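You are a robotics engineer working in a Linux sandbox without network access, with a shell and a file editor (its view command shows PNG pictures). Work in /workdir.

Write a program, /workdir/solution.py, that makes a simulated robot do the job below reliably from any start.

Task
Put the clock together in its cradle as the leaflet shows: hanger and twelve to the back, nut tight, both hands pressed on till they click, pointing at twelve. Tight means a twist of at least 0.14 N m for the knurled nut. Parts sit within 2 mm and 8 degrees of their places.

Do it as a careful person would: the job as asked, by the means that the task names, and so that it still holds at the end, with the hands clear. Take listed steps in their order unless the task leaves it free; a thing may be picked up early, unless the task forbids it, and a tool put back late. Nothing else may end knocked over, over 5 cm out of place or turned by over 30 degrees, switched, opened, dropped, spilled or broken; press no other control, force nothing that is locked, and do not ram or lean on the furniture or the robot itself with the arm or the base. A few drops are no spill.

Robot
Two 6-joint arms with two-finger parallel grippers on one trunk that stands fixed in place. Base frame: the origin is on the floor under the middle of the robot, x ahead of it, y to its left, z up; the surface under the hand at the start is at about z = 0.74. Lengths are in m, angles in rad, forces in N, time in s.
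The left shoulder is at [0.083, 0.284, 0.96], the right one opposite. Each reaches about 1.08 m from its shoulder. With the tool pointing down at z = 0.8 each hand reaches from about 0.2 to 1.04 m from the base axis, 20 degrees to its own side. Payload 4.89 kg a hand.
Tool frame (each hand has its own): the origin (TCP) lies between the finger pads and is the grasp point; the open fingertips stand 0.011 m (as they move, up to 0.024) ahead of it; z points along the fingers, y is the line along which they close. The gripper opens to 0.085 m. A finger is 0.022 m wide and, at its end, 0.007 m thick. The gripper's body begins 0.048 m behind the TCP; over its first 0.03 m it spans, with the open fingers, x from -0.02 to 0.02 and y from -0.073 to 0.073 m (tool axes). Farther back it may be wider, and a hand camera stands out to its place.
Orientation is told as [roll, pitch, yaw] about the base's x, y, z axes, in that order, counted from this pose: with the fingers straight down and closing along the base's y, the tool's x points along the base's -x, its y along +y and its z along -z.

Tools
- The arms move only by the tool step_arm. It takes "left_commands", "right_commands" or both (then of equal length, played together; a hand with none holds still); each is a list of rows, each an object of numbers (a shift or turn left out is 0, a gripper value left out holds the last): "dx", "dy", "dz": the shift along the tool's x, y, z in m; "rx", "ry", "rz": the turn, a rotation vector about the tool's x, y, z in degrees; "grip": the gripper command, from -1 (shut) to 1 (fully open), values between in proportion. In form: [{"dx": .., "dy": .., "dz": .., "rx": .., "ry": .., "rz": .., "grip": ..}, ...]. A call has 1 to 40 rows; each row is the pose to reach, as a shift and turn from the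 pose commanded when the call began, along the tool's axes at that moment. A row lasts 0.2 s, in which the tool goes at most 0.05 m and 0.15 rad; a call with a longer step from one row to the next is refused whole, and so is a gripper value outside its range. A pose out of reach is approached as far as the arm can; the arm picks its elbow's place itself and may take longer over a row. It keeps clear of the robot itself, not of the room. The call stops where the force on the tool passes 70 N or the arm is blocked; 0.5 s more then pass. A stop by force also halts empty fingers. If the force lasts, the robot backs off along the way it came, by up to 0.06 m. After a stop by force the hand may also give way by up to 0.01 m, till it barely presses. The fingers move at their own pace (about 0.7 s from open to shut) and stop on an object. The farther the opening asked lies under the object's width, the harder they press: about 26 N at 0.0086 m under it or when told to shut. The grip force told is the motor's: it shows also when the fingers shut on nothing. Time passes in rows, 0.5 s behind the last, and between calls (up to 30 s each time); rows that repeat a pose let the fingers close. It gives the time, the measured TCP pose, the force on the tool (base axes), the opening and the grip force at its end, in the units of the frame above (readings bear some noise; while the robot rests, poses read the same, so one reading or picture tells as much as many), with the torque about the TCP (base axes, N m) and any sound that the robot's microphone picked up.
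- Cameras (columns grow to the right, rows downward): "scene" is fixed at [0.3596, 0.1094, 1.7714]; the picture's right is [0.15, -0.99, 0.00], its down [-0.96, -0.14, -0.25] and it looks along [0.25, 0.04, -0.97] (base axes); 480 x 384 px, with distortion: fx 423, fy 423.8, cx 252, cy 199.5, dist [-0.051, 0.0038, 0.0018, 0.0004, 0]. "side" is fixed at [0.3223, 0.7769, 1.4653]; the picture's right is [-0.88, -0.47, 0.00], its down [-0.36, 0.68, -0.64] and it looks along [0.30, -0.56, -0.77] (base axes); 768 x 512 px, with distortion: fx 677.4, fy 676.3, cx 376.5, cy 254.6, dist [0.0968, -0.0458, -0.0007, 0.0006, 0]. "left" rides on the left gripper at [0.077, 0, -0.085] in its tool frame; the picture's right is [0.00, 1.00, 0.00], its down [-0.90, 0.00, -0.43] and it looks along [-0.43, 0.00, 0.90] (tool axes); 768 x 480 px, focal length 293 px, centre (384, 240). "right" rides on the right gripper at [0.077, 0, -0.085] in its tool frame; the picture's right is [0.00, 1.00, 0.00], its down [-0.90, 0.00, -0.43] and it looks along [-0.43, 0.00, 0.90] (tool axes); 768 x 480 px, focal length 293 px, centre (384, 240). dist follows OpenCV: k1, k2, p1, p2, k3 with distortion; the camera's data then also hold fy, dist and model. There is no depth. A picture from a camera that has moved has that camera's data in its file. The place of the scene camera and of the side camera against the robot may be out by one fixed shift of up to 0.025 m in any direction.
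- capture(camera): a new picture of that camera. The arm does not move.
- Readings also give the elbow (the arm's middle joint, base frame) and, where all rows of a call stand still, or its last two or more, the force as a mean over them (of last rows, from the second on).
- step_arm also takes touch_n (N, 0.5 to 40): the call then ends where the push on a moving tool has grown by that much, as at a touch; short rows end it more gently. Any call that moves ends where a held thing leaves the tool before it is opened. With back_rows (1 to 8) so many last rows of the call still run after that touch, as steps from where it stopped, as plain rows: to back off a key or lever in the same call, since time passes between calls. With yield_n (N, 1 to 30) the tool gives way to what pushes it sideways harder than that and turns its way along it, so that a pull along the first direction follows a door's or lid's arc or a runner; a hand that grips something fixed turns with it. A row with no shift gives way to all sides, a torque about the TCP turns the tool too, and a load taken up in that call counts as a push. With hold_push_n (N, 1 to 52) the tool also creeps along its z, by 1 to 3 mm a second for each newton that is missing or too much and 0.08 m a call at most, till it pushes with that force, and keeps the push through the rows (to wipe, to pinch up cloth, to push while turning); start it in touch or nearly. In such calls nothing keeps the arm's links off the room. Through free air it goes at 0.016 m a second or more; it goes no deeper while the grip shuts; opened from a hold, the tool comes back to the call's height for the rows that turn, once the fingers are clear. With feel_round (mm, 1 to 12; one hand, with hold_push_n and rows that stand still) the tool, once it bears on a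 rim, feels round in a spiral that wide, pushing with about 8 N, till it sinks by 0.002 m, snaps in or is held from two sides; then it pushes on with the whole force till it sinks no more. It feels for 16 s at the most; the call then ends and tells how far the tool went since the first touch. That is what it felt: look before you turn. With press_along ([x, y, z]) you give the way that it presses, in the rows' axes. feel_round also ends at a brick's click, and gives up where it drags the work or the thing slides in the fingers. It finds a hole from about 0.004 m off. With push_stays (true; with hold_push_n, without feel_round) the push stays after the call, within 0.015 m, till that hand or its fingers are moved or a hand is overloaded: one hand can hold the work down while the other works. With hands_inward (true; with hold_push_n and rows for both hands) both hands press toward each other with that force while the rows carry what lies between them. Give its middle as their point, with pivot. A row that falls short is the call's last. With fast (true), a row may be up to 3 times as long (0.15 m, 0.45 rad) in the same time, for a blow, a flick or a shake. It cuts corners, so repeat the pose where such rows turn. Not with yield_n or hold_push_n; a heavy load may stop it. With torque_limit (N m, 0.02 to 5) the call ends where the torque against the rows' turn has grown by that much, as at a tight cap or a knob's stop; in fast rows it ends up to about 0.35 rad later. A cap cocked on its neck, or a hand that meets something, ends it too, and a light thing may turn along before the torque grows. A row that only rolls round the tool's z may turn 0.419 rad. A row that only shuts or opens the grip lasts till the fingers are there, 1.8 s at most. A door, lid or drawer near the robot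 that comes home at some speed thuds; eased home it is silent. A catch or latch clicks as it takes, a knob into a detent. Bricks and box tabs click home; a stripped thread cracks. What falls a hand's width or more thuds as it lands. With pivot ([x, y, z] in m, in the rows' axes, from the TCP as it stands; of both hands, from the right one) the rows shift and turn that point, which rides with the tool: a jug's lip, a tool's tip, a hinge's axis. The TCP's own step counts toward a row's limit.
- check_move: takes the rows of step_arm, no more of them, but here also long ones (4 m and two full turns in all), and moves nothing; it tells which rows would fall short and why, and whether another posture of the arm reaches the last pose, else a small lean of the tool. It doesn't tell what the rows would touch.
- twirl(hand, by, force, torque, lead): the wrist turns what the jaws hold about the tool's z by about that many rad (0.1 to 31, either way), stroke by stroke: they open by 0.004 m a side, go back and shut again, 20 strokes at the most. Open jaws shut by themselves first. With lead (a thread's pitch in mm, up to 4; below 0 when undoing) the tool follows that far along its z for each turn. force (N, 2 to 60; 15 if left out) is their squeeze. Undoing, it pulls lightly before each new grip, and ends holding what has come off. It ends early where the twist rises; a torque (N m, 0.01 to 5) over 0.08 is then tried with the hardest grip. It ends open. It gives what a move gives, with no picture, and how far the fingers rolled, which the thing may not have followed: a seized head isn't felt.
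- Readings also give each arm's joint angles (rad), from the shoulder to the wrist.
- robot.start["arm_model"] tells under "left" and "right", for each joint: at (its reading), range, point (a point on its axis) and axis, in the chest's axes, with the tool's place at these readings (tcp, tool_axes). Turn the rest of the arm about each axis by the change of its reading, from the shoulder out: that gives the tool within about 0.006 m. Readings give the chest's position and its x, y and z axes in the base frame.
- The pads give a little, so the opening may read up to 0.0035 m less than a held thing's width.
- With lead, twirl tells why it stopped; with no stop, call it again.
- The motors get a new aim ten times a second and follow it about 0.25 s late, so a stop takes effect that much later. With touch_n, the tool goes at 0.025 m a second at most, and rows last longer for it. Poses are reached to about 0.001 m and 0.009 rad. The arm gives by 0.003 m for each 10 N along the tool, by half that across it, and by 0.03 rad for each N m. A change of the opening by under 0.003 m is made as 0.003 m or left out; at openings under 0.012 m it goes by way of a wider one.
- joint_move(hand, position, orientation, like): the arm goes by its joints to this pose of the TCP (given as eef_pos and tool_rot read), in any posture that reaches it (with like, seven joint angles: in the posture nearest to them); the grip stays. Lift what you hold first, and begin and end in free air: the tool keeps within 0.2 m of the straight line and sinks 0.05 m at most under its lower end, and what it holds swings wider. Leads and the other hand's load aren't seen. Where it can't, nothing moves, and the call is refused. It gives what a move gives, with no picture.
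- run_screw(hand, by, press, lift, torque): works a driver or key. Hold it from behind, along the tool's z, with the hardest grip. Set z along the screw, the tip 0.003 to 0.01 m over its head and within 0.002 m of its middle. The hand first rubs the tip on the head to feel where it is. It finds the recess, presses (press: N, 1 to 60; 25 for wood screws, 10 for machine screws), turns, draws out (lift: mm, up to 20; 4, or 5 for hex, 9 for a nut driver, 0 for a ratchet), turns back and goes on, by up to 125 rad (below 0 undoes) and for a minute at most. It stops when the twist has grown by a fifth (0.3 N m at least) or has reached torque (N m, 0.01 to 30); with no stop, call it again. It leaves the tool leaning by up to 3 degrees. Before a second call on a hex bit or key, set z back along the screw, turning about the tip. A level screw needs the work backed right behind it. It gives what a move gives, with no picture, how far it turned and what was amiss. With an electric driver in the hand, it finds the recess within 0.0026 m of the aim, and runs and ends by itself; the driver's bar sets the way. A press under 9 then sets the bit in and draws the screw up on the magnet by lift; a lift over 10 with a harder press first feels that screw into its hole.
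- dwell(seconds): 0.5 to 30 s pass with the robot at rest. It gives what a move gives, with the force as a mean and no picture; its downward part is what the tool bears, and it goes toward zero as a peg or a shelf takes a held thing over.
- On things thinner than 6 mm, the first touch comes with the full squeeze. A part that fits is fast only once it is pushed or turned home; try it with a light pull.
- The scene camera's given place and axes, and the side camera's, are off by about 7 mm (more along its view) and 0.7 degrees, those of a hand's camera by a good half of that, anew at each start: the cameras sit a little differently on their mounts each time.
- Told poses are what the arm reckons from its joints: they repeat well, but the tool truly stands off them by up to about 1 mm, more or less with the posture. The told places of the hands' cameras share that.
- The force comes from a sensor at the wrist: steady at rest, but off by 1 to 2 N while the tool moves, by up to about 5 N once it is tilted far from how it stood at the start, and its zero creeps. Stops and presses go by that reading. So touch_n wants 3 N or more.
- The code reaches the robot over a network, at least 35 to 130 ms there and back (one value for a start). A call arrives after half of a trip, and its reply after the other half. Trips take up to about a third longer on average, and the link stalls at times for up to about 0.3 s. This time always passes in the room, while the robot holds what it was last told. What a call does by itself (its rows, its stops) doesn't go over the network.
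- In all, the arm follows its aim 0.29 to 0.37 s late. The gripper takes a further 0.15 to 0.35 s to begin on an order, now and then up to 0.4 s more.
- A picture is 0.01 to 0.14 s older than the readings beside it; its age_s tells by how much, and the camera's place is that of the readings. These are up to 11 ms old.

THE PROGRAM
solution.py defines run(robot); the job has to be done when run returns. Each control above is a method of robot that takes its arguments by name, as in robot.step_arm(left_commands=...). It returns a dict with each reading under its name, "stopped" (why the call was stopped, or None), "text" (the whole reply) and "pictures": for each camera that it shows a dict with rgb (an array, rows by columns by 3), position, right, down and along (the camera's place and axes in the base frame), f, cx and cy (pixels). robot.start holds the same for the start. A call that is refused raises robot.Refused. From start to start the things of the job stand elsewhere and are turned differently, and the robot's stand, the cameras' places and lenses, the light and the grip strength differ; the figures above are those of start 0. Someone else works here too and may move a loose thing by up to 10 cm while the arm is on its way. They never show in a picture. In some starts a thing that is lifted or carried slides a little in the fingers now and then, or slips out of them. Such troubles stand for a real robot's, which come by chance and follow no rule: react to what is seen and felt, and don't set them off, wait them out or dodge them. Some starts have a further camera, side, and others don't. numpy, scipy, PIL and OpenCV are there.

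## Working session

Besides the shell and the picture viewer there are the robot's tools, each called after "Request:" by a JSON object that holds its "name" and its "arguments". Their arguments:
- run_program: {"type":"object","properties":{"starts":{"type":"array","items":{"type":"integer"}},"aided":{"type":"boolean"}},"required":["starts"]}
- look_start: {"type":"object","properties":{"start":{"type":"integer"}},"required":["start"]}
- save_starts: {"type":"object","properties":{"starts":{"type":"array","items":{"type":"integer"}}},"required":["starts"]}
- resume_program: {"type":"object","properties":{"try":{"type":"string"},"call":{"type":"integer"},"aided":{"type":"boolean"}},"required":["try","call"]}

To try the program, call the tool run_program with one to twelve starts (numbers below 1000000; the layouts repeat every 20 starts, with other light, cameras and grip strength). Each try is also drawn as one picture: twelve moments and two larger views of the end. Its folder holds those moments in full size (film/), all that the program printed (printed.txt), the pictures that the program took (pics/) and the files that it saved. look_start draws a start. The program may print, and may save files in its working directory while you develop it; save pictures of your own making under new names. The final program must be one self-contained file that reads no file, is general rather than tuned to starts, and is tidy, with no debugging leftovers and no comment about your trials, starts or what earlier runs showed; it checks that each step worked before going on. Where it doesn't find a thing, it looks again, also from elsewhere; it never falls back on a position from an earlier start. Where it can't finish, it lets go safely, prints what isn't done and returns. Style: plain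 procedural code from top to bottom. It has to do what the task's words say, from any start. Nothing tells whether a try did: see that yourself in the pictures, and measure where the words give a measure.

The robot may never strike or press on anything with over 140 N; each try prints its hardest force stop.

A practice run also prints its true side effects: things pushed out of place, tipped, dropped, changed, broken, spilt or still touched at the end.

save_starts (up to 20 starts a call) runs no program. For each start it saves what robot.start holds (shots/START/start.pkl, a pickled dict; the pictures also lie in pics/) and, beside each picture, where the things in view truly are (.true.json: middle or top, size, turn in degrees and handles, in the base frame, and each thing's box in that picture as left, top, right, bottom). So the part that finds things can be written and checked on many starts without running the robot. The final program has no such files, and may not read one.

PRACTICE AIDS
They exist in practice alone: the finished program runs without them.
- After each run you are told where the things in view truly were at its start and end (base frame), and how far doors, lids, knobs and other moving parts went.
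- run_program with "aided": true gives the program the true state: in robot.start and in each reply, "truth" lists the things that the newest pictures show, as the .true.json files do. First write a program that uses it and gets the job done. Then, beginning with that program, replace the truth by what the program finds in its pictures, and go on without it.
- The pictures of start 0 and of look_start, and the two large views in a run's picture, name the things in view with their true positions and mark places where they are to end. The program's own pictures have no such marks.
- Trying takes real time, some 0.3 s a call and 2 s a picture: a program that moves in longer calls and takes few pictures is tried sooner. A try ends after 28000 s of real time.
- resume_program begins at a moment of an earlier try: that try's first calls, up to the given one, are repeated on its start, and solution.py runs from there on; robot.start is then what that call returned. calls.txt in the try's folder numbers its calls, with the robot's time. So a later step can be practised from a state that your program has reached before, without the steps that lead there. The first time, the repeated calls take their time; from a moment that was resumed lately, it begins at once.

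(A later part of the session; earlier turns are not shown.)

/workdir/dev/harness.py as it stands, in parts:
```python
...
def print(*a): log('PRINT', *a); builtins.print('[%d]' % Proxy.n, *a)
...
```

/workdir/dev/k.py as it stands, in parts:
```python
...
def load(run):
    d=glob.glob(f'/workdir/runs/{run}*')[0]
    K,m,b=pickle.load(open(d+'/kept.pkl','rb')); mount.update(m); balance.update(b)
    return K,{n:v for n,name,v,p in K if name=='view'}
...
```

View /workdir/v/a.png

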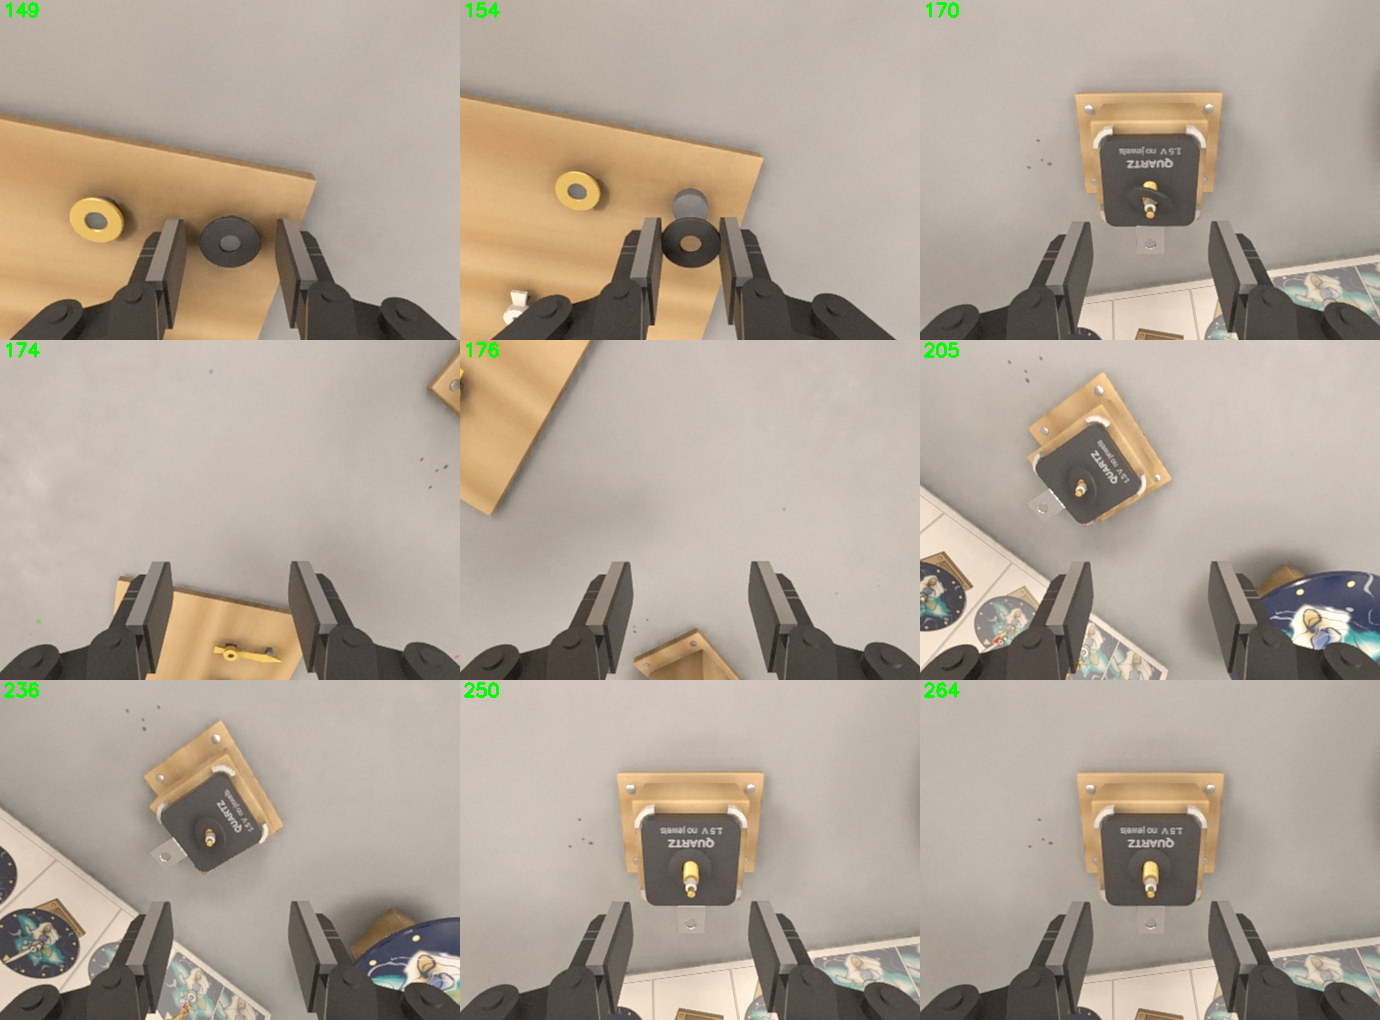

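```bash
cd /workdir; rm -rf runs/082*/pics; cmp solution.py dev/final_v5.py && echo same; grep -n "#" solution.py | cut -c1-170; python3 -m pyflakes solution.py 2>/dev/null; grep -n -i "start [0-9]\|trial\|earlier\|debug\|truth\|todo" solution.py; sed -n 186,420p solution.py
```

```text
same
14:TIP = 0.0241                    # fingertips ahead of the TCP, jaws half shut or less
15:WRIST = 0.242                   # behind the TCP
16:GIVE = 0.00055                  # how far the arm's aim lies beyond the tool for each N of a push
23:now = {}                        # the latest readings
24:sounds = []                     # what the microphone has picked up
25:aim = {}                        # per hand: commanded x, y, z, roll, pitch, yaw
26:mount = {}                      # per hand: the camera's shift and turn off its told mount
27:balance = {}                    # per hand: colour gains that make the table grey
28:world = {}                      # per part: its pose when last seen
29:carried = {}                    # per hand that holds a part: the part's name and its pose in the tool's frame
242:# The parts. Each has its origin in the middle of its top face and its x axis toward
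243:# the hanger, the twelve or the tip. Outlines are given in mm.
387:SHAFT = [(0.0039, 0.002, 0.014), (0.0026, 0.0185, 0.023), (0.00175, 0.0255, 0.029)]    # radius, from, to
701:LOW, HIGH = 0.752, 0.824        # levels of things on the table or board, and on the cradle or dial
702:ON_POSTS = 0.757                # where top faces lie at first, except for these:
707:                     ((0, 0, 0.045), -110, 0)]      # the target in the tool's axes, yaw, pitch
729:        if SHAPES[kind].get('faint') and (apart['cradle'] < 0.1 or pose[2, 3] > 0.79):     # lost in the dial's pattern
828:BUSH_TOP, PIN_TOP = 0.017, 0.030                # above the movement's top face, like the seats
831:STAND_OFF = {'nut': 0.0055, 'hour hand': 0.0013, 'minute hand': 0.0013}     # above the seat, till fastened
835:         'standing nut': (0.007, 0.012)}        # width, and fingertips' depth under the top
836:HUB_FLATS = 0.25                # the hands' hubs have facets: square to the blade, the fingers would meet two corners
837:LEAN = 1.05                     # of the tool over a washer that lies flat: only the fingers' corners hold it
839:TALL = {'cradle': 0.05, 'rest': 0.05, 'dial': 0.09}     # radii; a brush against the dial's rim tips the clock
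915:        gaps.append(np.maximum(0.16 + 0.7 * above - behind, np.abs(aside) - 0.3))       # the leaflet
1198:PINCH_RADIUS = 0.08             # of the TCP from the dial's middle
1199:DIAL_LEAD = 0.068               # tightening the nut turns the dial back by about this much
1200:LEVEL_POSTURE = [0.5, 0.2, 0.0, 1.9, 0.53, -1.57]       # tool level, wrist above it
1202:SWAP_PLACE = [0.58, -0.1, 1.16]                         # free air in which the wrist can turn over
1355:TIGHT, FIRM = 0.17, 0.24        # N m: the twist that the nut has to resist, and that of a last stroke for good measure
1356:PLAY = 0.025                    # tightening the nut turns the whole clock this far in its cradle
551:        def misses(trial):
552:            at = nudged(start, trial, axes)
585:        def misses(trial):
586:            places = trial[6:].reshape(-1, 3)
587:            seen = [(project(view, places[index], trial[:6]) - pixel) / 0.25 for view, index, pixel in sightings]
588:            return np.r_[np.ravel(seen), trial[:3] / 0.004, trial[3:6] / 0.008, (places - guesses).ravel() / 0.02]

def camera(view, error=None):
    """Place and axes of the camera that took this view."""
    error = mount[view['hand']] if error is None else error
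    return (view['place'] + view['axes'] @ (CAMERA_PLACE + error[:3]),
            view['axes'] @ Rotation.from_rotvec(error[3:]).as_matrix() @ CAMERA_AXES)


def project(view, points, error=None):
    place, axes = camera(view, error)
    local = (points - place) @ axes
    return local[..., :2] / np.maximum(local[..., 2:], 1e-3) * view['f'] + view['centre']


def sample(image, pixels):
    grid = pixels.astype(np.float32).reshape(len(pixels), -1, 2)
    values = cv2.remap(image, grid, None, cv2.INTER_LINEAR, borderMode=cv2.BORDER_REPLICATE)
    return values.reshape(pixels.shape[:-1] + image.shape[2:])


def colours(view):
    """The picture with its colour cast taken out."""
    if 'colours' not in view:
        view['colours'] = view['rgb'].astype(np.float32) * balance[view['hand']]
    return view['colours']


def set_balance(hand, views):
    """Most of what a survey shows is grey table."""
    pixels = np.concatenate([v['rgb'][20:280:4, 100:-100:4].reshape(-1, 3) for v in views]).astype(float) + 1
    grey = np.median(pixels / pixels.mean(1, keepdims=True), 0)
    balance[hand] = (1 / 255 / grey).astype(np.float32)


def clear_of_gripper(view):
    """Mask of the picture's pixels that show neither the fingers nor the gripper's body."""
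    if 'clear' not in view:
        mask = np.full(view['rgb'].shape[:2], 255, np.uint8)
        half = view['opening'] / 2
        tip = TIP - 0.013 * max(0.0, (half - 0.02) / 0.0225) ** 2
        margin = 0.0007 if mount[view['hand']].any() else 0.005
        finger = [(0.011, half - margin, tip + margin), (0.011, half + 0.008 + margin, tip + margin),
                  (0.012, half + 0.016 + margin, tip - 0.03), (0.012, half - margin, tip - 0.04)]
        linkage = [(0.016, half + 0.003, tip - 0.03), (0.02, half + 0.036, tip - 0.03),
                   (0.02, 0.08, -0.055), (0.02, min(half, 0.012), -0.05)]
        body = [(0.02, -0.08, -0.042), (0.02, 0.08, -0.042), (0.02, 0.08, -0.07), (0.02, -0.08, -0.07)]
        for part in (finger, linkage, body):
            for side in (-1, 1):
                corners = np.array([(sign * x, side * y, z) for x, y, z in part for sign in (-1, 1)])
                pixels = project(view, view['place'] + corners @ view['axes'].T)
                cv2.fillConvexPoly(mask, cv2.convexHull(np.round(pixels).astype(np.int32)), 0)
        mask[:3], mask[-3:], mask[:, :3], mask[:, -3:] = 0, 0, 0, 0
        view['clear'] = mask
    return view['clear']


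# The parts. Each has its origin in the middle of its top face and its x axis toward
# the hanger, the twelve or the tip. Outlines are given in mm.

def frame(place, axes=np.eye(3)):
    matrix = np.eye(4)
    matrix[:3, :3], matrix[:3, 3] = axes, place
    return matrix


def placed(pose, points):
    return points @ pose[:3, :3].T + pose[:3, 3]


def yaw_of(pose):
    return np.arctan2(pose[1, 0], pose[0, 0])


def tilt_of(pose):
    return np.arccos(np.clip(pose[2, 2], -1, 1))


def arc(radius, middle=(0, 0), first=0.0, last=360.0, count=24):
    angles = np.radians(np.linspace(first, last, count + 1))
    return np.c_[np.cos(angles), np.sin(angles)] * radius + middle


def rounded_square(half, radius):
    signs = ((1, 1), (-1, 1), (-1, -1), (1, -1))
    corners = [arc(radius, np.multiply(s, half - radius), 90 * i, 90 * i + 90, 6) for i, s in enumerate(signs)]
    return np.vstack(corners + [corners[0][:1]])


def trace(line, z, gap):
    """Evenly spaced points along a line, and the normals to the right of its way."""
    line = np.asarray(line, float)
    length = np.r_[0, np.cumsum(np.linalg.norm(np.diff(line, axis=0), axis=1))]
    count = max(2, int(length[-1] / gap))
    at = (np.arange(count) + 0.5) * length[-1] / count
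    points, ahead, behind = (np.c_[np.interp(at + d, length, line[:, 0]), np.interp(at + d, length, line[:, 1])]
                             for d in (0, gap / 3, -gap / 3))
    way = unit(ahead - behind)
    return np.c_[points, np.full(count, z)] / 1000, np.c_[way[:, 1], -way[:, 0], np.zeros(count)]


def wall(line, top, bottom, gap=1.0, crease=False):
    """Edges of an upright wall: its top shows where it faces away (1), its foot where it faces the camera (-1)."""
    edges = [(*trace(line, top, gap), 0 if crease else 1)]
    return edges if bottom is None else edges + [(*trace(line, bottom, gap), -1)]


def spots(lines, z=0.0, gap=2.0):
    return np.vstack([trace(line, z, gap)[0] for line in lines])


def circle(radius, middle=(0, 0)):
    return arc(radius, middle, count=72)


def leanings(yaws=(0,), lean=0.0):
    flat = [turn([0, 0, np.radians(yaw)]) for yaw in yaws]
    return np.array(flat + [Rotation.from_rotvec(lean * heading(a)).as_matrix()
                            for a in np.arange(12 if lean else 0) * np.pi / 6])


def ring_shape(colour, outer, inner, height):
    face = spots([circle(inner + 1.8), circle((inner + outer) / 2), circle(outer - 1.6)])
    cues = [(colour, face, spots([circle(outer + 1.8), circle(outer + 3.5)]))]
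    if colour != 'dark':
        cues.append((colour, face, spots([circle(1.0), circle(inner - 1.7)], gap=1.0)))
    thick = height > 3
    edges = wall(circle(outer), -0.2, 0.2 - height, 0.7, thick)
    edges += wall(circle(inner)[::-1], -0.2, None if thick else 0.2 - height, 0.7, thick)
    return {'cues': cues, 'edges': edges, 'turns': leanings(lean=0.55), 'round': True, 'height': height / 1000}


def hand_shape(colour, hole, root, waist, widest, length):
    upper = np.array([(length, 0.4), (waist, widest), (6.6, root)])
    tail = np.array([(-6.6, 3.2), (-18, 4.2), (-18, -4.2), (-6.6, -3.2)])
    blade = np.vstack([upper[::-1] * [1, -1], upper])
    hub = wall(circle(7.1), -0.2, None, 0.5, True) + wall(circle(hole)[::-1], -0.1, None, 0.6, True)
    for first in (40, 220):
        hub += wall(arc(7.1, first=first, last=first + 100), -0.2, -5.8, 0.7)[1:]
    edges, overturned = (hub + wall(blade, top, top - 1.9, 1.5) + wall(tail, top, top - 1.9) for top in (-4.0, -0.1))
    cues = [(colour, spots([circle(5.0)]), spots([arc(10.5, first=a, last=a + 100) for a in (40, 220)]))]
    cues.append(('dark', spots([circle(hole / 4)], -0.5, 0.8), spots([circle(5.0)])))
    for first, last in ((-16, -9), (9, length / 2), (length / 2, length - 10)):
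        inside = spots([[(first, y), (last, y)] for y in (-1, 1)], -3)
        cues.append((colour, inside, spots([[(first, y), (last, y)] for y in (-8.5, 8.5)], -3)))
    return {'cues': cues, 'marks': cues[2:], 'edges': edges, 'overturned': overturned,
            'turns': leanings(range(0, 360, 3)), 'height': 0.006, 'length': length / 1000}


def movement_shape():
    hanger = [(28, -8.9), (50, -8.9), (50, 8.9), (28, 8.9)]
    body = spots([rounded_square(25, 6), rounded_square(20, 5)], gap=5)
    bush = np.array([(0, 0, z / 1000) for z in range(2, 15, 2)])
    cues = [('dark', body, spots([rounded_square(37, 14)], -8, 5)), ('yellow', bush, body)]
    return {'cues': cues, 'edges': wall(rounded_square(28, 7.5), -0.3, -15.7, 1.5), 'posts': SHAFT,
            'hanger': wall(hanger, -0.5, -1.8) + wall(circle(3.9, (42, 0))[::-1], -0.5, -1.8),
            'turns': leanings(range(0, 90, 5)), 'height': 0.016}


def fallen_shape():
    """The movement on its side or face down, with -x the way up. It is held by the upper half of its flanks."""
    return {'cues': [('dark', spots([circle(3), circle(8)]), spots([circle(48), circle(54)], gap=6))],
            'edges': movement_shape()['edges'], 'posts': SHAFT, 'turns': leanings(), 'height': 0.056,
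            'handle': np.array([-0.014, 0.0, -0.008])}


def standing_shape():
    """The nut on its rim, with x the way it would roll. Only the top of its knurl stands out from the table."""
    band = [0.0104 * np.array([np.sin(angle), 0, np.cos(angle) - 1]) for angle in np.linspace(-0.9, 0.9, 25)]
    sides = [sign * np.array([0.0, 1.0, 0.0]) for sign in (-1, 1)]
    knurl = spots([[(-6, y), (6, y)] for y in (-2, 0, 2)], -1.0)
    beside = [spots([[(-6, y), (6, y)] for y in (-7, 7)], -1.0)]
    beside += [spots([[(x, -3), (x, 3)]], -4.0, 1.0) for x in (-15, 15)]
    return {'cues': [('pale', knurl, off) for off in (spots([circle(13), circle(16)]), *beside)],
            'edges': [(band + 0.0034 * side, np.tile(side, (len(band), 1)), 0) for side in sides],
            'turns': leanings(range(0, 180, 10)), 'height': 0.021, 'faint': True}


def cradle_shape():
    edges, clips = wall(rounded_square(33.7, 1.5), -0.4, None, 2.0), []
    for index, signs in enumerate(((1, 1), (-1, 1), (-1, -1), (1, -1))):
        inner, middle, outer = (arc(r, np.multiply(signs, 20.8), 90 * index, 90 * index + 90) for r in (7.7, 9.7, 11.7))
        edges += wall(np.vstack([outer, inner[::-1], outer[:1]]), 7, 0, 0.8)
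        clips.append(middle)
    top = spots([rounded_square(8, 4), rounded_square(20, 14), circle(25)], gap=5)
    return {'cues': [('wood', top, spots([clip], 6.5)) for clip in clips], 'edges': edges,
            'turns': leanings(range(-45, 45, 3))}


def dial_shape():
    hours = [80 * heading(np.pi / 6 * hour)[:2] for hour in range(1, 12)]
    between = [80 * heading(np.pi / 6 * (hour + 0.5))[:2] for hour in range(12)]
    edges = wall(circle(89.9), -0.3, -5.7, 6.0)
    for dot in hours:
        edges += wall(circle(2.7, dot), 0, None, 1.2, True)
    gaps = spots([circle(1.0, middle) for middle in between], gap=3)
    cues = [('blue', spots([circle(86), circle(74)], gap=8), spots([circle(96), circle(100)], -3, 8))]
    marks = [('yellow', spots([circle(0.8, dot) for dot in hours], gap=2), gaps),
             ('yellow', spots([[(73, -4), (73, 4), (75, 3), (75, -3)]], gap=1.5), gaps)]
    return {'cues': cues, 'marks': marks, 'edges': edges, 'turns': leanings(), 'height': 0.006}


SHAFT = [(0.0039, 0.002, 0.014), (0.0026, 0.0185, 0.023), (0.00175, 0.0255, 0.029)]    # radius, from, to
STEPS = ('movement', 'rubber washer', 'dial', 'brass washer', 'nut', 'hour hand', 'minute hand')
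WASHERS = ('rubber washer', 'brass washer')
HANDS = ('hour hand', 'minute hand')
TOPPLED = {'movement': 'fallen movement', 'nut': 'standing nut'}
SHAPES = {'cradle': cradle_shape(), 'dial': dial_shape(),
          'movement': movement_shape(), 'fallen movement': fallen_shape(),
          'rubber washer': ring_shape('dark', 13, 4.4, 2), 'brass washer': ring_shape('yellow', 10.5, 4.4, 1.6),
          'nut': ring_shape('pale', 10.4, 4.2, 7), 'standing nut': standing_shape(),
          'hour hand': hand_shape('yellow', 2.9, 3.3, 35, 5.2, 53),
          'minute hand': hand_shape('pale', 2.0, 3.1, 50, 3.9, 75)}


def channel(view, name):
    """A picture of one colour quality, scaled so that a clear difference is about 2."""
    if name not in view:
        red, green, blue = cv2.split(cv2.GaussianBlur(colours(view), (0, 0), 0.6))
        most = np.maximum(np.maximum(red, green), blue) + 0.05
        if name == 'dark':
            view[name] = -np.log(most) / 0.14
        elif name == 'pale':
            view[name] = np.log(np.minimum(np.minimum(red, green), blue) + 0.05) / 0.06
        elif name == 'yellow':
            view[name] = np.clip(np.minimum(2 * green - red - blue, red - blue) / most, 0, 0.25) / 0.04
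        elif name == 'blue':
            view[name] = np.clip((blue - red) / most, 0, 0.16) / 0.04
        else:
            view[name] = np.clip((red - blue) / most, 0, 0.4) / 0.07
    return view[name]


def likeness(view, cues, places, turns):
    """For each pose, how well the colours on and beside the part differ as they should (1 at best)."""
    scores = []
```

Request:
{"name": "run_program", "arguments": {"starts": [7301,7302,7303,7304,7306,7307,7308,7310,7309,7311,7318,7319]}}

```text
start 7301: the program ran to its end; ended at 763 s after 343 calls; force stops 0; side effects: none; picture: runs/083_start7301/film.png
truly, at the start (base frame, m): clock movement middle [0.603, 0.015, 0.763], turned 23.0 degrees; rubber washer middle [0.492, -0.085, 0.756], turned -95.0 degrees; poured clock face middle [0.53, 0.257, 0.818], turned -86.0 degrees; brass washer middle [0.488, -0.14, 0.756], turned -95.0 degrees; knurled nut middle [0.425, -0.277, 0.744], turned -167.0 degrees; hour hand middle [0.598, -0.119, 0.758], turned -95.0 degrees; minute hand middle [0.604, -0.18, 0.758], turned -95.0 degrees; leaflet middle [0.847, 0.188, 0.873], turned -103.0 degrees; dial rest middle [0.53, 0.257, 0.777], turned -114.0 degrees; clock parts board middle [0.555, -0.146, 0.747], turned -95.0 degrees
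truly, at the end (base frame, m): clock movement middle [0.646, 0.12, 0.825], turned -89.0 degrees; rubber washer middle [0.636, 0.12, 0.819], turned -138.0 degrees; poured clock face middle [0.635, 0.12, 0.823], turned -90.0 degrees; brass washer middle [0.635, 0.12, 0.827], turned -139.0 degrees; knurled nut middle [0.635, 0.12, 0.831], turned 146.0 degrees; hour hand middle [0.654, 0.12, 0.839], turned -90.0 degrees; minute hand middle [0.665, 0.12, 0.846], turned -90.0 degrees
The clock is put together.

start 7302: the program ran to its end; ended at 801 s after 362 calls; force stops 0; side effects: none; picture: runs/083_start7302/film.png
truly, at the start (base frame, m): clock movement middle [0.531, 0.123, 0.763], turned -18.0 degrees; rubber washer middle [0.593, -0.028, 0.756], turned -120.0 degrees; poured clock face middle [0.645, 0.463, 0.818], turned -63.0 degrees; brass washer middle [0.565, -0.076, 0.756], turned -120.0 degrees; knurled nut middle [0.591, -0.277, 0.744], turned -137.0 degrees; hour hand middle [0.674, -0.104, 0.758], turned -120.0 degrees; minute hand middle [0.653, -0.161, 0.758], turned -120.0 degrees; clock parts board middle [0.624, -0.11, 0.747], turned -120.0 degrees
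truly, at the end (base frame, m): clock movement middle [0.646, 0.17, 0.825], turned -89.0 degrees; rubber washer middle [0.636, 0.17, 0.819], turned -165.0 degrees; poured clock face middle [0.635, 0.17, 0.823], turned -91.0 degrees; brass washer middle [0.635, 0.17, 0.827], turned -169.0 degrees; knurled nut middle [0.635, 0.17, 0.831], turned -178.0 degrees; hour hand middle [0.654, 0.169, 0.839], turned -94.0 degrees; minute hand middle [0.665, 0.17, 0.846], turned -91.0 degrees; dial rest middle [0.645, 0.463, 0.777], turned -91.0 degrees
The hour hand did not sit right.
The clock is put together.

start 7303: the program ran to its end; ended at 877 s after 390 calls; force stops 0; side effects: none; picture: runs/083_start7303/film.png
truly, at the start (base frame, m): clock movement middle [0.697, -0.079, 0.763], turned 176.0 degrees; rubber washer middle [0.699, -0.209, 0.756], turned -90.0 degrees; poured clock face middle [0.694, 0.279, 0.818], turned -91.0 degrees; brass washer middle [0.699, -0.264, 0.756], turned -90.0 degrees; knurled nut middle [0.637, -0.281, 0.744], turned -119.0 degrees; hour hand middle [0.808, -0.234, 0.758], turned -90.0 degrees; minute hand middle [0.818, -0.294, 0.758], turned -90.0 degrees; dial rest middle [0.694, 0.279, 0.777], turned -119.0 degrees; clock parts board middle [0.767, -0.264, 0.747], turned -90.0 degrees
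truly, at the end (base frame, m): clock movement middle [0.746, 0.07, 0.825], turned -88.0 degrees; rubber washer middle [0.735, 0.07, 0.819], turned -114.0 degrees; poured clock face middle [0.736, 0.07, 0.823], turned -88.0 degrees; brass washer middle [0.735, 0.069, 0.827], turned -111.0 degrees; knurled nut middle [0.735, 0.07, 0.831], turned -159.0 degrees; hour hand middle [0.754, 0.07, 0.839], turned -90.0 degrees; minute hand middle [0.764, 0.071, 0.845], turned -88.0 degrees
The hour hand did not sit right.
The minute hand did not sit right.
The clock is put together.

start 7304: the program ran to its end; ended at 757 s after 339 calls; force stops 0; side effects: none; picture: runs/083_start7304/film.png
truly, at the start (base frame, m): clock movement middle [0.761, 0.035, 0.763], turned 16.0 degrees; rubber washer middle [0.571, -0.209, 0.756], turned -69.0 degrees; poured clock face middle [0.618, 0.271, 0.818], turned -77.0 degrees; brass washer middle [0.59, -0.261, 0.756], turned -69.0 degrees; knurled nut middle [0.655, -0.451, 0.744], turned -143.0 degrees; hour hand middle [0.681, -0.194, 0.758], turned -69.0 degrees; minute hand middle [0.713, -0.246, 0.758], turned -69.0 degrees; clock parts board middle [0.654, -0.236, 0.747], turned -69.0 degrees; dial rest middle [0.618, 0.271, 0.777], turned -105.0 degrees
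truly, at the end (base frame, m): clock movement middle [0.696, -0.03, 0.825], turned -90.0 degrees; rubber washer middle [0.686, -0.03, 0.819], turned -92.0 degrees; poured clock face middle [0.686, -0.03, 0.823], turned -88.0 degrees; brass washer middle [0.686, -0.03, 0.827], turned -99.0 degrees; knurled nut middle [0.685, -0.03, 0.831], turned -179.0 degrees; hour hand middle [0.704, -0.029, 0.839], turned -88.0 degrees; minute hand middle [0.715, -0.029, 0.846], turned -88.0 degrees
The clock is put together.

start 7306: the program ran to its end; ended at 769 s after 346 calls; force stops 0; side effects: none; picture: runs/083_start7306/film.png
truly, at the start (base frame, m): clock movement middle [0.442, -0.104, 0.763], turned -172.0 degrees; rubber washer middle [0.658, -0.288, 0.756], turned -87.0 degrees; poured clock face middle [0.487, 0.212, 0.818], turned -77.0 degrees; brass washer middle [0.661, -0.342, 0.756], turned -87.0 degrees; knurled nut middle [0.707, -0.367, 0.752], turned 94.0 degrees; hour hand middle [0.768, -0.307, 0.758], turned -87.0 degrees; minute hand middle [0.782, -0.366, 0.758], turned -87.0 degrees; dial rest middle [0.487, 0.212, 0.777], turned -105.0 degrees; clock parts board middle [0.729, -0.339, 0.747], turned -87.0 degrees; leaflet middle [0.802, 0.056, 0.873], turned -84.0 degrees
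truly, at the end (base frame, m): clock movement middle [0.596, 0.02, 0.825], turned -90.0 degrees; rubber washer middle [0.585, 0.02, 0.819], turned -119.0 degrees; poured clock face middle [0.586, 0.019, 0.823], turned -92.0 degrees; brass washer middle [0.586, 0.02, 0.827], turned -115.0 degrees; knurled nut middle [0.585, 0.02, 0.831], turned 60.0 degrees; hour hand middle [0.604, 0.019, 0.839], turned -92.0 degrees; minute hand middle [0.615, 0.018, 0.846], turned -93.0 degrees
The clock is put together.

start 7307: the program ran to its end; ended at 801 s after 344 calls; force stops 0; side effects: none; picture: runs/083_start7307/film.png
truly, at the start (base frame, m): clock movement middle [0.607, 0.099, 0.763], turned 30.0 degrees; rubber washer middle [0.508, -0.24, 0.756], turned -92.0 degrees; poured clock face middle [0.577, 0.266, 0.818], turned -28.0 degrees; brass washer middle [0.506, -0.295, 0.756], turned -92.0 degrees; knurled nut middle [0.714, -0.336, 0.744], turned -38.0 degrees; hour hand middle [0.616, -0.269, 0.758], turned -92.0 degrees; minute hand middle [0.624, -0.33, 0.758], turned -92.0 degrees; clock parts board middle [0.574, -0.298, 0.747], turned -92.0 degrees; dial rest middle [0.577, 0.266, 0.777], turned -56.0 degrees; leaflet middle [0.896, 0.1, 0.873], turned -85.0 degrees
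truly, at the end (base frame, m): clock movement middle [0.696, 0.02, 0.825], turned -90.0 degrees; rubber washer middle [0.686, 0.02, 0.819], turned -122.0 degrees; poured clock face middle [0.686, 0.02, 0.823], turned -91.0 degrees; brass washer middle [0.685, 0.02, 0.827], turned -99.0 degrees; knurled nut middle [0.685, 0.02, 0.831], turned -78.0 degrees; hour hand middle [0.704, 0.02, 0.839], turned -91.0 degrees; minute hand middle [0.715, 0.019, 0.846], turned -92.0 degrees
The clock is put together.

start 7308: the program ran to its end; ended at 941 s after 414 calls; force stops 0; side effects: none; picture: runs/083_start7308/film.png
truly, at the start (base frame, m): clock movement middle [0.581, 0.056, 0.763], turned 30.0 degrees; rubber washer middle [0.555, -0.121, 0.756], turned -83.0 degrees; poured clock face middle [0.657, 0.432, 0.818], turned -60.0 degrees; brass washer middle [0.562, -0.175, 0.756], turned -83.0 degrees; knurled nut middle [0.751, -0.363, 0.744], turned 112.0 degrees; hour hand middle [0.666, -0.132, 0.758], turned -83.0 degrees; minute hand middle [0.684, -0.19, 0.758], turned -83.0 degrees; dial rest middle [0.657, 0.432, 0.777], turned -88.0 degrees; leaflet middle [0.95, 0.189, 0.873], turned -74.0 degrees; clock parts board middle [0.629, -0.167, 0.747], turned -83.0 degrees
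truly, at the end (base frame, m): clock movement middle [0.696, 0.17, 0.825], turned -89.0 degrees; rubber washer middle [0.685, 0.171, 0.819], turned -122.0 degrees; poured clock face middle [0.686, 0.171, 0.823], turned -89.0 degrees; brass washer middle [0.686, 0.17, 0.827], turned -102.0 degrees; knurled nut middle [0.685, 0.17, 0.831], turned 55.0 degrees; hour hand middle [0.704, 0.17, 0.838], turned -90.0 degrees; minute hand middle [0.715, 0.17, 0.846], turned -89.0 degrees; dial rest middle [0.657, 0.432, 0.777], turned -88.0 degrees
With the dial: the dial is out of sight.
The hour hand did not sit right.
The clock is put together.

start 7310: the program ran to its end; ended at 768 s after 343 calls; force stops 0; side effects: none; picture: runs/083_start7310/film.png
truly, at the start (base frame, m): clock movement middle [0.722, -0.145, 0.763], turned 135.0 degrees; rubber washer middle [0.503, -0.319, 0.756], turned -90.0 degrees; poured clock face middle [0.641, 0.192, 0.818], turned -59.0 degrees; brass washer middle [0.503, -0.374, 0.756], turned -90.0 degrees; knurled nut middle [0.711, -0.55, 0.744], turned -9.0 degrees; hour hand middle [0.611, -0.345, 0.758], turned -90.0 degrees; minute hand middle [0.622, -0.405, 0.758], turned -90.0 degrees; clock parts board middle [0.571, -0.374, 0.747], turned -90.0 degrees; dial rest middle [0.641, 0.192, 0.777], turned -87.0 degrees
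truly, at the end (base frame, m): clock movement middle [0.696, -0.03, 0.825], turned -91.0 degrees; rubber washer middle [0.685, -0.03, 0.819], turned -123.0 degrees; poured clock face middle [0.686, -0.03, 0.823], turned -91.0 degrees; brass washer middle [0.685, -0.03, 0.827], turned -108.0 degrees; knurled nut middle [0.685, -0.03, 0.831], turned -32.0 degrees; hour hand middle [0.704, -0.03, 0.839], turned -91.0 degrees; minute hand middle [0.715, -0.031, 0.846], turned -91.0 degrees; clock parts board middle [0.571, -0.374, 0.747], turned -90.0 degrees
The clock is put together.

start 7309: the program ran to its end; ended at 861 s after 373 calls; force stops 0; side effects: none; picture: runs/083_start7309/film.png
truly, at the start (base frame, m): clock movement middle [0.598, -0.171, 0.763], turned -150.0 degrees; rubber washer middle [0.517, -0.369, 0.756], turned -72.0 degrees; poured clock face middle [0.555, 0.225, 0.818], turned -36.0 degrees; brass washer middle [0.534, -0.421, 0.756], turned -72.0 degrees; knurled nut middle [0.638, -0.484, 0.748], turned 105.0 degrees; hour hand middle [0.628, -0.359, 0.758], turned -72.0 degrees; minute hand middle [0.657, -0.412, 0.758], turned -72.0 degrees; clock parts board middle [0.598, -0.4, 0.747], turned -72.0 degrees; dial rest middle [0.555, 0.225, 0.777], turned -64.0 degrees; leaflet middle [0.87, 0.066, 0.873], turned -80.0 degrees
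truly, at the end (base frame, m): clock movement middle [0.646, -0.03, 0.825], turned -88.0 degrees; rubber washer middle [0.635, -0.029, 0.819], turned -74.0 degrees; poured clock face middle [0.635, -0.029, 0.823], turned -88.0 degrees; brass washer middle [0.635, -0.03, 0.827], turned -87.0 degrees; knurled nut middle [0.635, -0.03, 0.831], turned 166.0 degrees; hour hand middle [0.653, -0.029, 0.839], turned -87.0 degrees; minute hand middle [0.664, -0.029, 0.846], turned -89.0 degrees; clock parts board middle [0.599, -0.4, 0.747], turned -72.0 degrees
The minute hand did not sit right.
The minute hand did not sit right.
The clock is put together.

start 7311: the program ran to its end; ended at 888 s after 394 calls; force stops 0; side effects: none; picture: runs/083_start7311/film.png
truly, at the start (base frame, m): clock movement middle [0.801, 0.066, 0.763], turned 6.0 degrees; rubber washer middle [0.777, -0.1, 0.756], turned -96.0 degrees; poured clock face middle [0.662, 0.362, 0.818], turned -89.0 degrees; brass washer middle [0.771, -0.154, 0.756], turned -96.0 degrees; knurled nut middle [0.628, -0.28, 0.744], turned 147.0 degrees; hour hand middle [0.882, -0.136, 0.758], turned -96.0 degrees; minute hand middle [0.887, -0.197, 0.758], turned -96.0 degrees; dial rest middle [0.662, 0.362, 0.777], turned -117.0 degrees; clock parts board middle [0.839, -0.162, 0.747], turned -96.0 degrees
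truly, at the end (base frame, m): clock movement middle [0.746, 0.17, 0.825], turned -88.0 degrees; rubber washer middle [0.736, 0.17, 0.819], turned -112.0 degrees; poured clock face middle [0.735, 0.171, 0.823], turned -87.0 degrees; brass washer middle [0.735, 0.17, 0.827], turned -133.0 degrees; knurled nut middle [0.735, 0.17, 0.831], turned 105.0 degrees; hour hand middle [0.754, 0.17, 0.839], turned -89.0 degrees; minute hand middle [0.765, 0.17, 0.845], turned -89.0 degrees
The minute hand did not sit right.
The clock is put together.

start 7318: the program ran to its end; ended at 1057 s after 485 calls; force stops 0; side effects: none; picture: runs/083_start7318/film.png
truly, at the start (base frame, m): clock movement middle [0.521, 0.013, 0.763], turned 139.0 degrees; rubber washer middle [0.598, -0.135, 0.756], turned -99.0 degrees; poured clock face middle [0.527, 0.448, 0.818], turned -98.0 degrees; brass washer middle [0.59, -0.19, 0.756], turned -99.0 degrees; knurled nut middle [0.409, -0.175, 0.744], turned 81.0 degrees; hour hand middle [0.701, -0.178, 0.758], turned -99.0 degrees; minute hand middle [0.703, -0.239, 0.758], turned -99.0 degrees; clock parts board middle [0.657, -0.201, 0.747], turned -99.0 degrees; dial rest middle [0.527, 0.448, 0.777], turned -126.0 degrees; leaflet middle [0.817, 0.215, 0.873], turned -110.0 degrees
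truly, at the end (base frame, m): clock movement middle [0.646, 0.17, 0.825], turned -89.0 degrees; rubber washer middle [0.635, 0.17, 0.819], turned -138.0 degrees; poured clock face middle [0.635, 0.17, 0.823], turned -88.0 degrees; brass washer middle [0.636, 0.17, 0.827], turned -138.0 degrees; knurled nut middle [0.635, 0.17, 0.831], turned 24.0 degrees; hour hand middle [0.654, 0.171, 0.839], turned -88.0 degrees; minute hand middle [0.665, 0.171, 0.846], turned -88.0 degrees; dial rest middle [0.527, 0.448, 0.777], turned -126.0 degrees
With the hour hand: the right arm stopped: stopped in row 6 (right hand): the held thing left the tool; the commanded pose is now the measured one.
The clock is put together.

start 7319: the program ran to its end; ended at 787 s after 354 calls; force stops 0; side effects: none; picture: runs/083_start7319/film.png
truly, at the start (base frame, m): clock movement middle [0.71, 0.079, 0.763], turned -64.0 degrees; rubber washer middle [0.548, -0.071, 0.756], turned -73.0 degrees; poured clock face middle [0.638, 0.34, 0.818], turned -39.0 degrees; brass washer middle [0.564, -0.124, 0.756], turned -73.0 degrees; knurled nut middle [0.576, -0.283, 0.744], turned -136.0 degrees; hour hand middle [0.659, -0.063, 0.758], turned -73.0 degrees; minute hand middle [0.687, -0.117, 0.758], turned -73.0 degrees; dial rest middle [0.638, 0.34, 0.777], turned -67.0 degrees; clock parts board middle [0.629, -0.103, 0.747], turned -73.0 degrees
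truly, at the end (base frame, m): clock movement middle [0.696, 0.17, 0.825], turned -88.0 degrees; rubber washer middle [0.686, 0.17, 0.819], turned -110.0 degrees; poured clock face middle [0.685, 0.17, 0.823], turned -88.0 degrees; brass washer middle [0.685, 0.17, 0.827], turned -106.0 degrees; knurled nut middle [0.685, 0.17, 0.831], turned -108.0 degrees; hour hand middle [0.704, 0.17, 0.839], turned -89.0 degrees; minute hand middle [0.715, 0.171, 0.846], turned -89.0 degrees
The clock is put together.
```

```bash
cd /workdir; cat src/70_dial.py; python3 - <<'EOF'
import glob,json,numpy as np,re
fs=sorted(glob.glob('runs/083_start7308/pics/*.json'),key=lambda f:int(re.findall(r'/(\d+)_[a-z]+.json',f)[0]))
for f in fs:
    n,c=re.findall(r'/(\d+)_([a-z]+).json',f)[0]
    if 150<int(n)<300: print(n,c[0],np.round(np.array(json.load(open(f))['position'])*1000).astype(int).tolist(), end=' | ')
EOF
```

```text
PINCH_RADIUS = 0.08             # of the TCP from the dial's middle
DIAL_LEAD = 0.068               # tightening the nut turns the dial back by about this much
LEVEL_POSTURE = [0.5, 0.2, 0.0, 1.9, 0.53, -1.57]       # tool level, wrist above it
DOWN_POSTURE = [0.13, 0.09, 0.0, 1.71, 1.8, 1.57, 0.13]
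SWAP_PLACE = [0.58, -0.1, 1.16]                         # free air in which the wrist can turn over


def level_pose(dial, way, skew, side):
    """The level tool heading this way, with the dial's rim between its fingers."""
    place = dial[:3, 3] - 0.0027 * UP - PINCH_RADIUS * heading(way - skew)
    return tool_pose(place, way - side * np.pi / 2, 0.0, side * np.pi / 2)


def swap_pose(side):
    return tool_pose(SWAP_PLACE, 0.6 - side * np.pi / 2, 0.0, side * np.pi / 2)


def room_round(pose, obstacles):
    """The least gap between the level tool and these upright posts, each given as place and radius."""
    body = [((0, 0, -back), 0.045 if back < 0.16 else 0.06) for back in np.arange(0.06, 0.27, 0.02)]
    body.append((CAMERA_PLACE, 0.04))
    places = pose[:3] + np.array([point for point, _ in body]) @ tool_axes(pose).T
    radii = np.array([radius for _, radius in body])
    return min(np.min(np.linalg.norm(places[:, :2] - place[:2], axis=1) - radii) - radius
               for place, radius in obstacles)


def ease_of(pose):
    """How far the level tool is from where the right arm cramps or comes near the trunk."""
    way = tool_axes(pose)[:, 2]
    wrist = pose[:3] - WRIST * way
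    ahead, distance = bearing('right', wrist)
    bend = wrap(np.arctan2(way[1], way[0]) - ahead)
    return min(wrist[0] - 0.25, 0.86 - distance, 0.15 * (1.25 - abs(bend - 0.13)))


def plan_pinch(start, end):
    """The roomiest way to pinch the dial's rim so that it can be taken from start to end."""
    spin = wrap(yaw_of(end) - yaw_of(start))
    cradle, rest = (end[:3, 3], 0.05), (world['rest'][:3, 3], 0.05)
    loose = [(world[kind][:3, 3], 0.0) for kind in ('brass washer', 'nut', *HANDS) if kind in world]
    plans = []
    for side in (1, -1):
        for way in np.radians(np.arange(-30, 91, 5)):
            for skew in np.radians(np.arange(-40, 41, 10)):
                take, leave = level_pose(start, way, skew, side), level_pose(end, way + spin, skew, side)
                poses = [backed(take, 0.045), *np.linspace(take, leave, 5), backed(leave, 0.045)]
                room = min(min(room_round(pose, [cradle]) for pose in poses), min(ease_of(pose) for pose in poses),
                           min(room_round(pose, [rest] + loose) for pose in poses[-2:]))
                plans.append((min(room, 0.04) + 0.1 * room - 0.015 * abs(skew) + 0.002 * side, room, take))
    _, room, take = max(plans, key=lambda plan: plan[0])
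    log('plan', take[:3] * 1000, np.degrees(take[3:]), room)
    if room < -0.02 or start[2, 3] < 0.8:
        raise Trouble('there is no room to pinch the dial')
    return take


def turn_wrist(robot, goal, posture):
    """Bring the right arm into another posture. If no way is found to the goal, try one near it."""
    for rise in (0.0, 0.03, -0.03, 0.06, -0.06):
        pose = raised(goal, rise)
        try:
            note(robot.joint_move(hand='right', position=pose[:3].tolist(), orientation=pose[3:].tolist(),
                                  like=posture))
        except robot.Refused:
            continue
        aim['right'] = pose
        aim['right'] = read_pose('right')
        return
    raise Trouble('the wrist cannot be turned over')


def watch_from(robot, place):
    """Put the left camera straight above a place, with its gripper out of the right one's way."""
    pose = tool_pose(place + 0.2 * UP, bearing('left', place)[0] + 1.5, 0.4445)
    pose[:3] -= tool_axes(pose) @ (CAMERA_PLACE + mount['left'][:3])
    travel(robot, 'left', pose)


def watch_dial(robot, expected):
    """The dial's pose as the left camera sees it."""
    view, edges = look(robot, 'left'), SHAPES['dial']['edges']
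    pose, support = fit([view], edges, [], snap([view], edges, [], expected, 0.006, 0.002), [0.003] * 3 + [0.05] * 3)
    log('dial seen', pose, 'expected', expected, support)
    keep('dial', view, pose)
    if support < 0.55:
        pose = measure([view], 'dial', expected[:3, 3], 0.1)
    if pose is None:
        raise Trouble('the dial is out of sight')
    return pose


def check_pinch(robot):
    """Note how the dial sits in the right hand. Gives its pose."""
    if not holding('right', 'dial'):
        raise Trouble('the dial has slipped out')
    dial = watch_dial(robot, tool_frame('right') @ carried['right'][1])
    carried['right'] = 'dial', np.linalg.inv(tool_frame('right')) @ dial
    return dial


def pinch_dial(robot, end):
    """Take the dial by its rim with the right tool level."""
    locate(robot, 'dial')
    dial = world['dial']
    world.setdefault('rest', dial)
    take = plan_pinch(dial, end)
    side = np.sign(take[3])
    watch_from(robot, dial[:3, 3])
    go(robot, 'right', tool_pose(SWAP_PLACE))
    turn_wrist(robot, swap_pose(side), LEVEL_POSTURE + [-side * 1.57])
    set_jaws(robot, 'right', 0.024)
    go(robot, 'right', raised(backed(take, 0.045), 0.17), raised(backed(take, 0.045), 0.06))
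    for goal in (backed(take, 0.045), take):
        if np.linalg.norm(watch_dial(robot, dial)[:2, 3] - dial[:2, 3]) > 0.004:
            raise Trouble('the dial has been moved')
        if approach(robot, 'right', goal, touch=5.0, step=0.005):
            raise Trouble('something is in the way of the dial\'s rim')
    if not shut_on(robot, 'right', 'dial'):
        raise Trouble('the dial could not be gripped')
    carried['right'] = 'dial', np.linalg.inv(tool_frame('right')) @ dial
    world['dial'] = check_pinch(robot)


def carry_dial(robot):
    """The right hand takes the dial to the shaft, guided by the left camera."""
    place = world['movement'][:3, 3]
    views = views_from_above(robot, 'left', place)
    watch_from(robot, seat_of('dial')[:3, 3])
    shaft, support = refine(views + [look(robot, 'left')], 'movement', world['movement'])
    log('left movement', shaft, support)
    if support < 0.35:
        raise Trouble('the left camera does not find the shaft')
    end = frame(shaft[:3, 3] + SEATS['dial'] * UP, turn([0, 0, yaw_of(shaft) + DIAL_LEAD]))
    pinch_dial(robot, end)
    watch_from(robot, end[:3, 3])
    go(robot, 'right', raised(aim['right'], 0.045), step=0.01)
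    for _ in range(3):
        for gap in (0.042, 0.034, 0.034, 0.018, 0.018, -0.002):
            goal = raised(pose_of(end @ np.linalg.inv(carried['right'][1]), aim['right'][5]), gap)
            if gap > PIN_TOP:
                touched = not move(robot, 'right', goal, step=0.02)
            else:
                touched = approach(robot, 'right', goal, touch=3.5)
            dial = check_pinch(robot)
            if touched:
                break
        if dial[2, 3] < end[2, 3] + 0.003:
            world['dial'] = seat_of('dial')
            release(robot, 'right')
            return turn_tool_down(robot)
        go(robot, 'right', raised(aim['right'], end[2, 3] + 0.042 - dial[2, 3]), step=0.01)
    raise Trouble('the dial does not go down to its seat')


def turn_tool_down(robot):
    park(robot, 'left')
    move(robot, 'right', raised(aim['right'], 0.99 - aim['right'][2]), swap_pose(np.sign(aim['right'][3])))
    turn_wrist(robot, tool_pose(SWAP_PLACE), DOWN_POSTURE)
157 r [644, 108, 974] | 159 r [608, 171, 975] | 161 r [643, 236, 975] | 166 l [641, 235, 1011] | 168 l [642, 106, 1012] | 171 l [683, 166, 1033] | 173 l [606, 365, 1020] | 175 l [607, 495, 1019] | 185 l [657, 426, 1028] | 187 l [657, 426, 1028] | 190 l [657, 426, 1028] | 195 l [682, 165, 1033] | 211 r [644, 106, 1020] | 213 r [608, 171, 1020] | 215 r [644, 236, 1020] | 221 l [643, 236, 1011] | 223 l [643, 106, 1012] | 225 l [683, 166, 1033] | 227 l [615, 368, 1015] | 229 l [614, 496, 1015] | 237 l [658, 430, 1028] | 239 l [658, 430, 1028] | 243 l [658, 430, 1028] | 247 l [683, 165, 1033] | 249 l [683, 165, 1033] | 251 l [683, 165, 1033] | 253 l [683, 165, 1033] | 255 l [683, 165, 1033] | 257 l [683, 165, 1034] | 266 r [643, 236, 1021] | 268 r [608, 172, 1020] | 271 r [643, 107, 1020] | 273 r [522, -242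, 971] | 275 r [522, -113, 971] | 279 r [499, -218, 881] | 281 r [500, -218, 860] | 285 r [500, -218, 885] | 287 r [499, -63, 884] | 289 r [608, 172, 962] | 
```

```bash
cd /workdir; python3 - <<'EOF'
import cv2,numpy as np
ims=[]
for n in (187,190,195,227,243,247):
    im=cv2.resize(cv2.imread(f'runs/083_start7308/pics/{n:03d}_left.png'),None,fx=.7,fy=.7,interpolation=cv2.INTER_AREA)
    cv2.putText(im,str(n),(3,16),0,.6,(0,255,0),2); ims.append(im)
cv2.imwrite('v/a.png',np.vstack([np.hstack(ims[i:i+3]) for i in (0,3)]))
EOF
```

```text
(no output)
```

View /workdir/v/a.png

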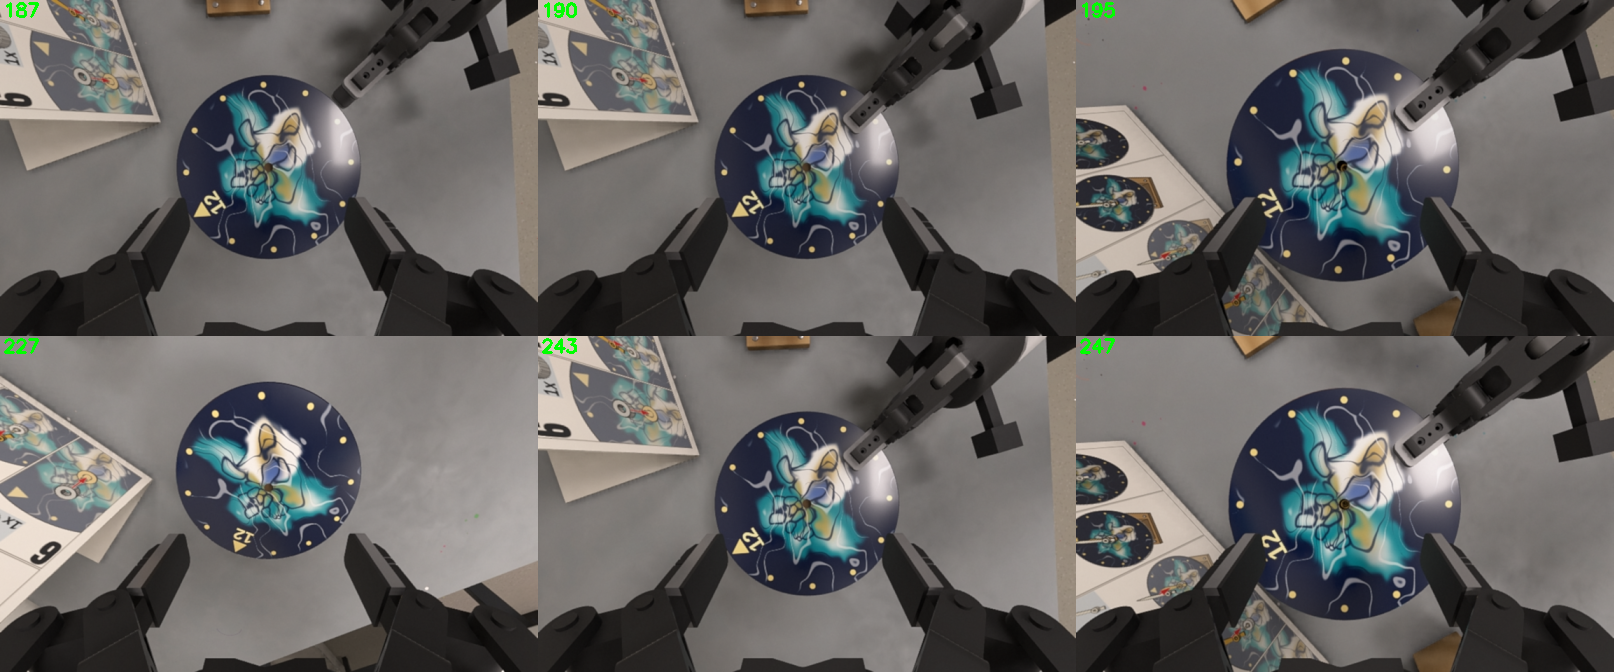

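```bash
cd /workdir; cmp solution.py dev/final_v5.py && echo "solution.py = tested file"; cmp solution.py runs/083_start7319/solution.py && cmp solution.py runs/082_start6312/solution.py && echo "same as in both batches"; echo "--- batches (count, with 'Not done')"; for b in $(ls runs | cut -d_ -f1 | sort -u | awk '$1>=43'); do n=$(ls -d runs/${b}_* | wc -l); f=$(grep -l "Not done" runs/${b}_*/printed.txt 2>/dev/null | wc -l); echo -n "$b:$n/$f "; done; echo; echo "--- troubles in the last 24"; grep -H "With the" runs/08[23]_*/printed.txt | cut -c1-130
```

```text
solution.py = tested file
same as in both batches
--- batches (count, with 'Not done')
043:2/0 044:6/4 045:1/0 046:1/0 047:1/0 048:1/0 049:1/0 050:1/0 051:1/0 052:1/0 053:1/0 054:1/0 055:1/0 056:1/0 057:1/0 058:6/3 059:12/0 060:1/0 061:1/0 062:1/0 063:1/0 064:1/0 065:1/0 066:1/0 067:12/0 068:12/0 069:6/0 070:1/0 071:12/0 072:1/0 073:12/0 074:6/0 075:12/1 076:1/0 077:12/0 078:12/3 079:1/0 080:1/0 081:1/0 082:12/0 083:12/0 
--- troubles in the last 24
runs/082_start6309/printed.txt:With the rubber washer: the rubber washer has slipped out.
runs/082_start6309/printed.txt:With the rubber washer: the rubber washer was not found.
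runs/082_start6311/printed.txt:With the movement: the movement has slid in the fingers.
runs/082_start6318/printed.txt:With the rubber washer: the rubber washer has slipped out.
runs/082_start6319/printed.txt:With the nut: the right arm stopped: stopped in row 4 (right hand): the held thing left the tool; t
runs/082_start6319/printed.txt:With the nut: the right arm stopped: stopped in row 5 (right hand): the held thing left the tool; t
runs/083_start7308/printed.txt:With the dial: the dial is out of sight.
runs/083_start7318/printed.txt:With the hour hand: the right arm stopped: stopped in row 6 (right hand): the held thing left the t
```

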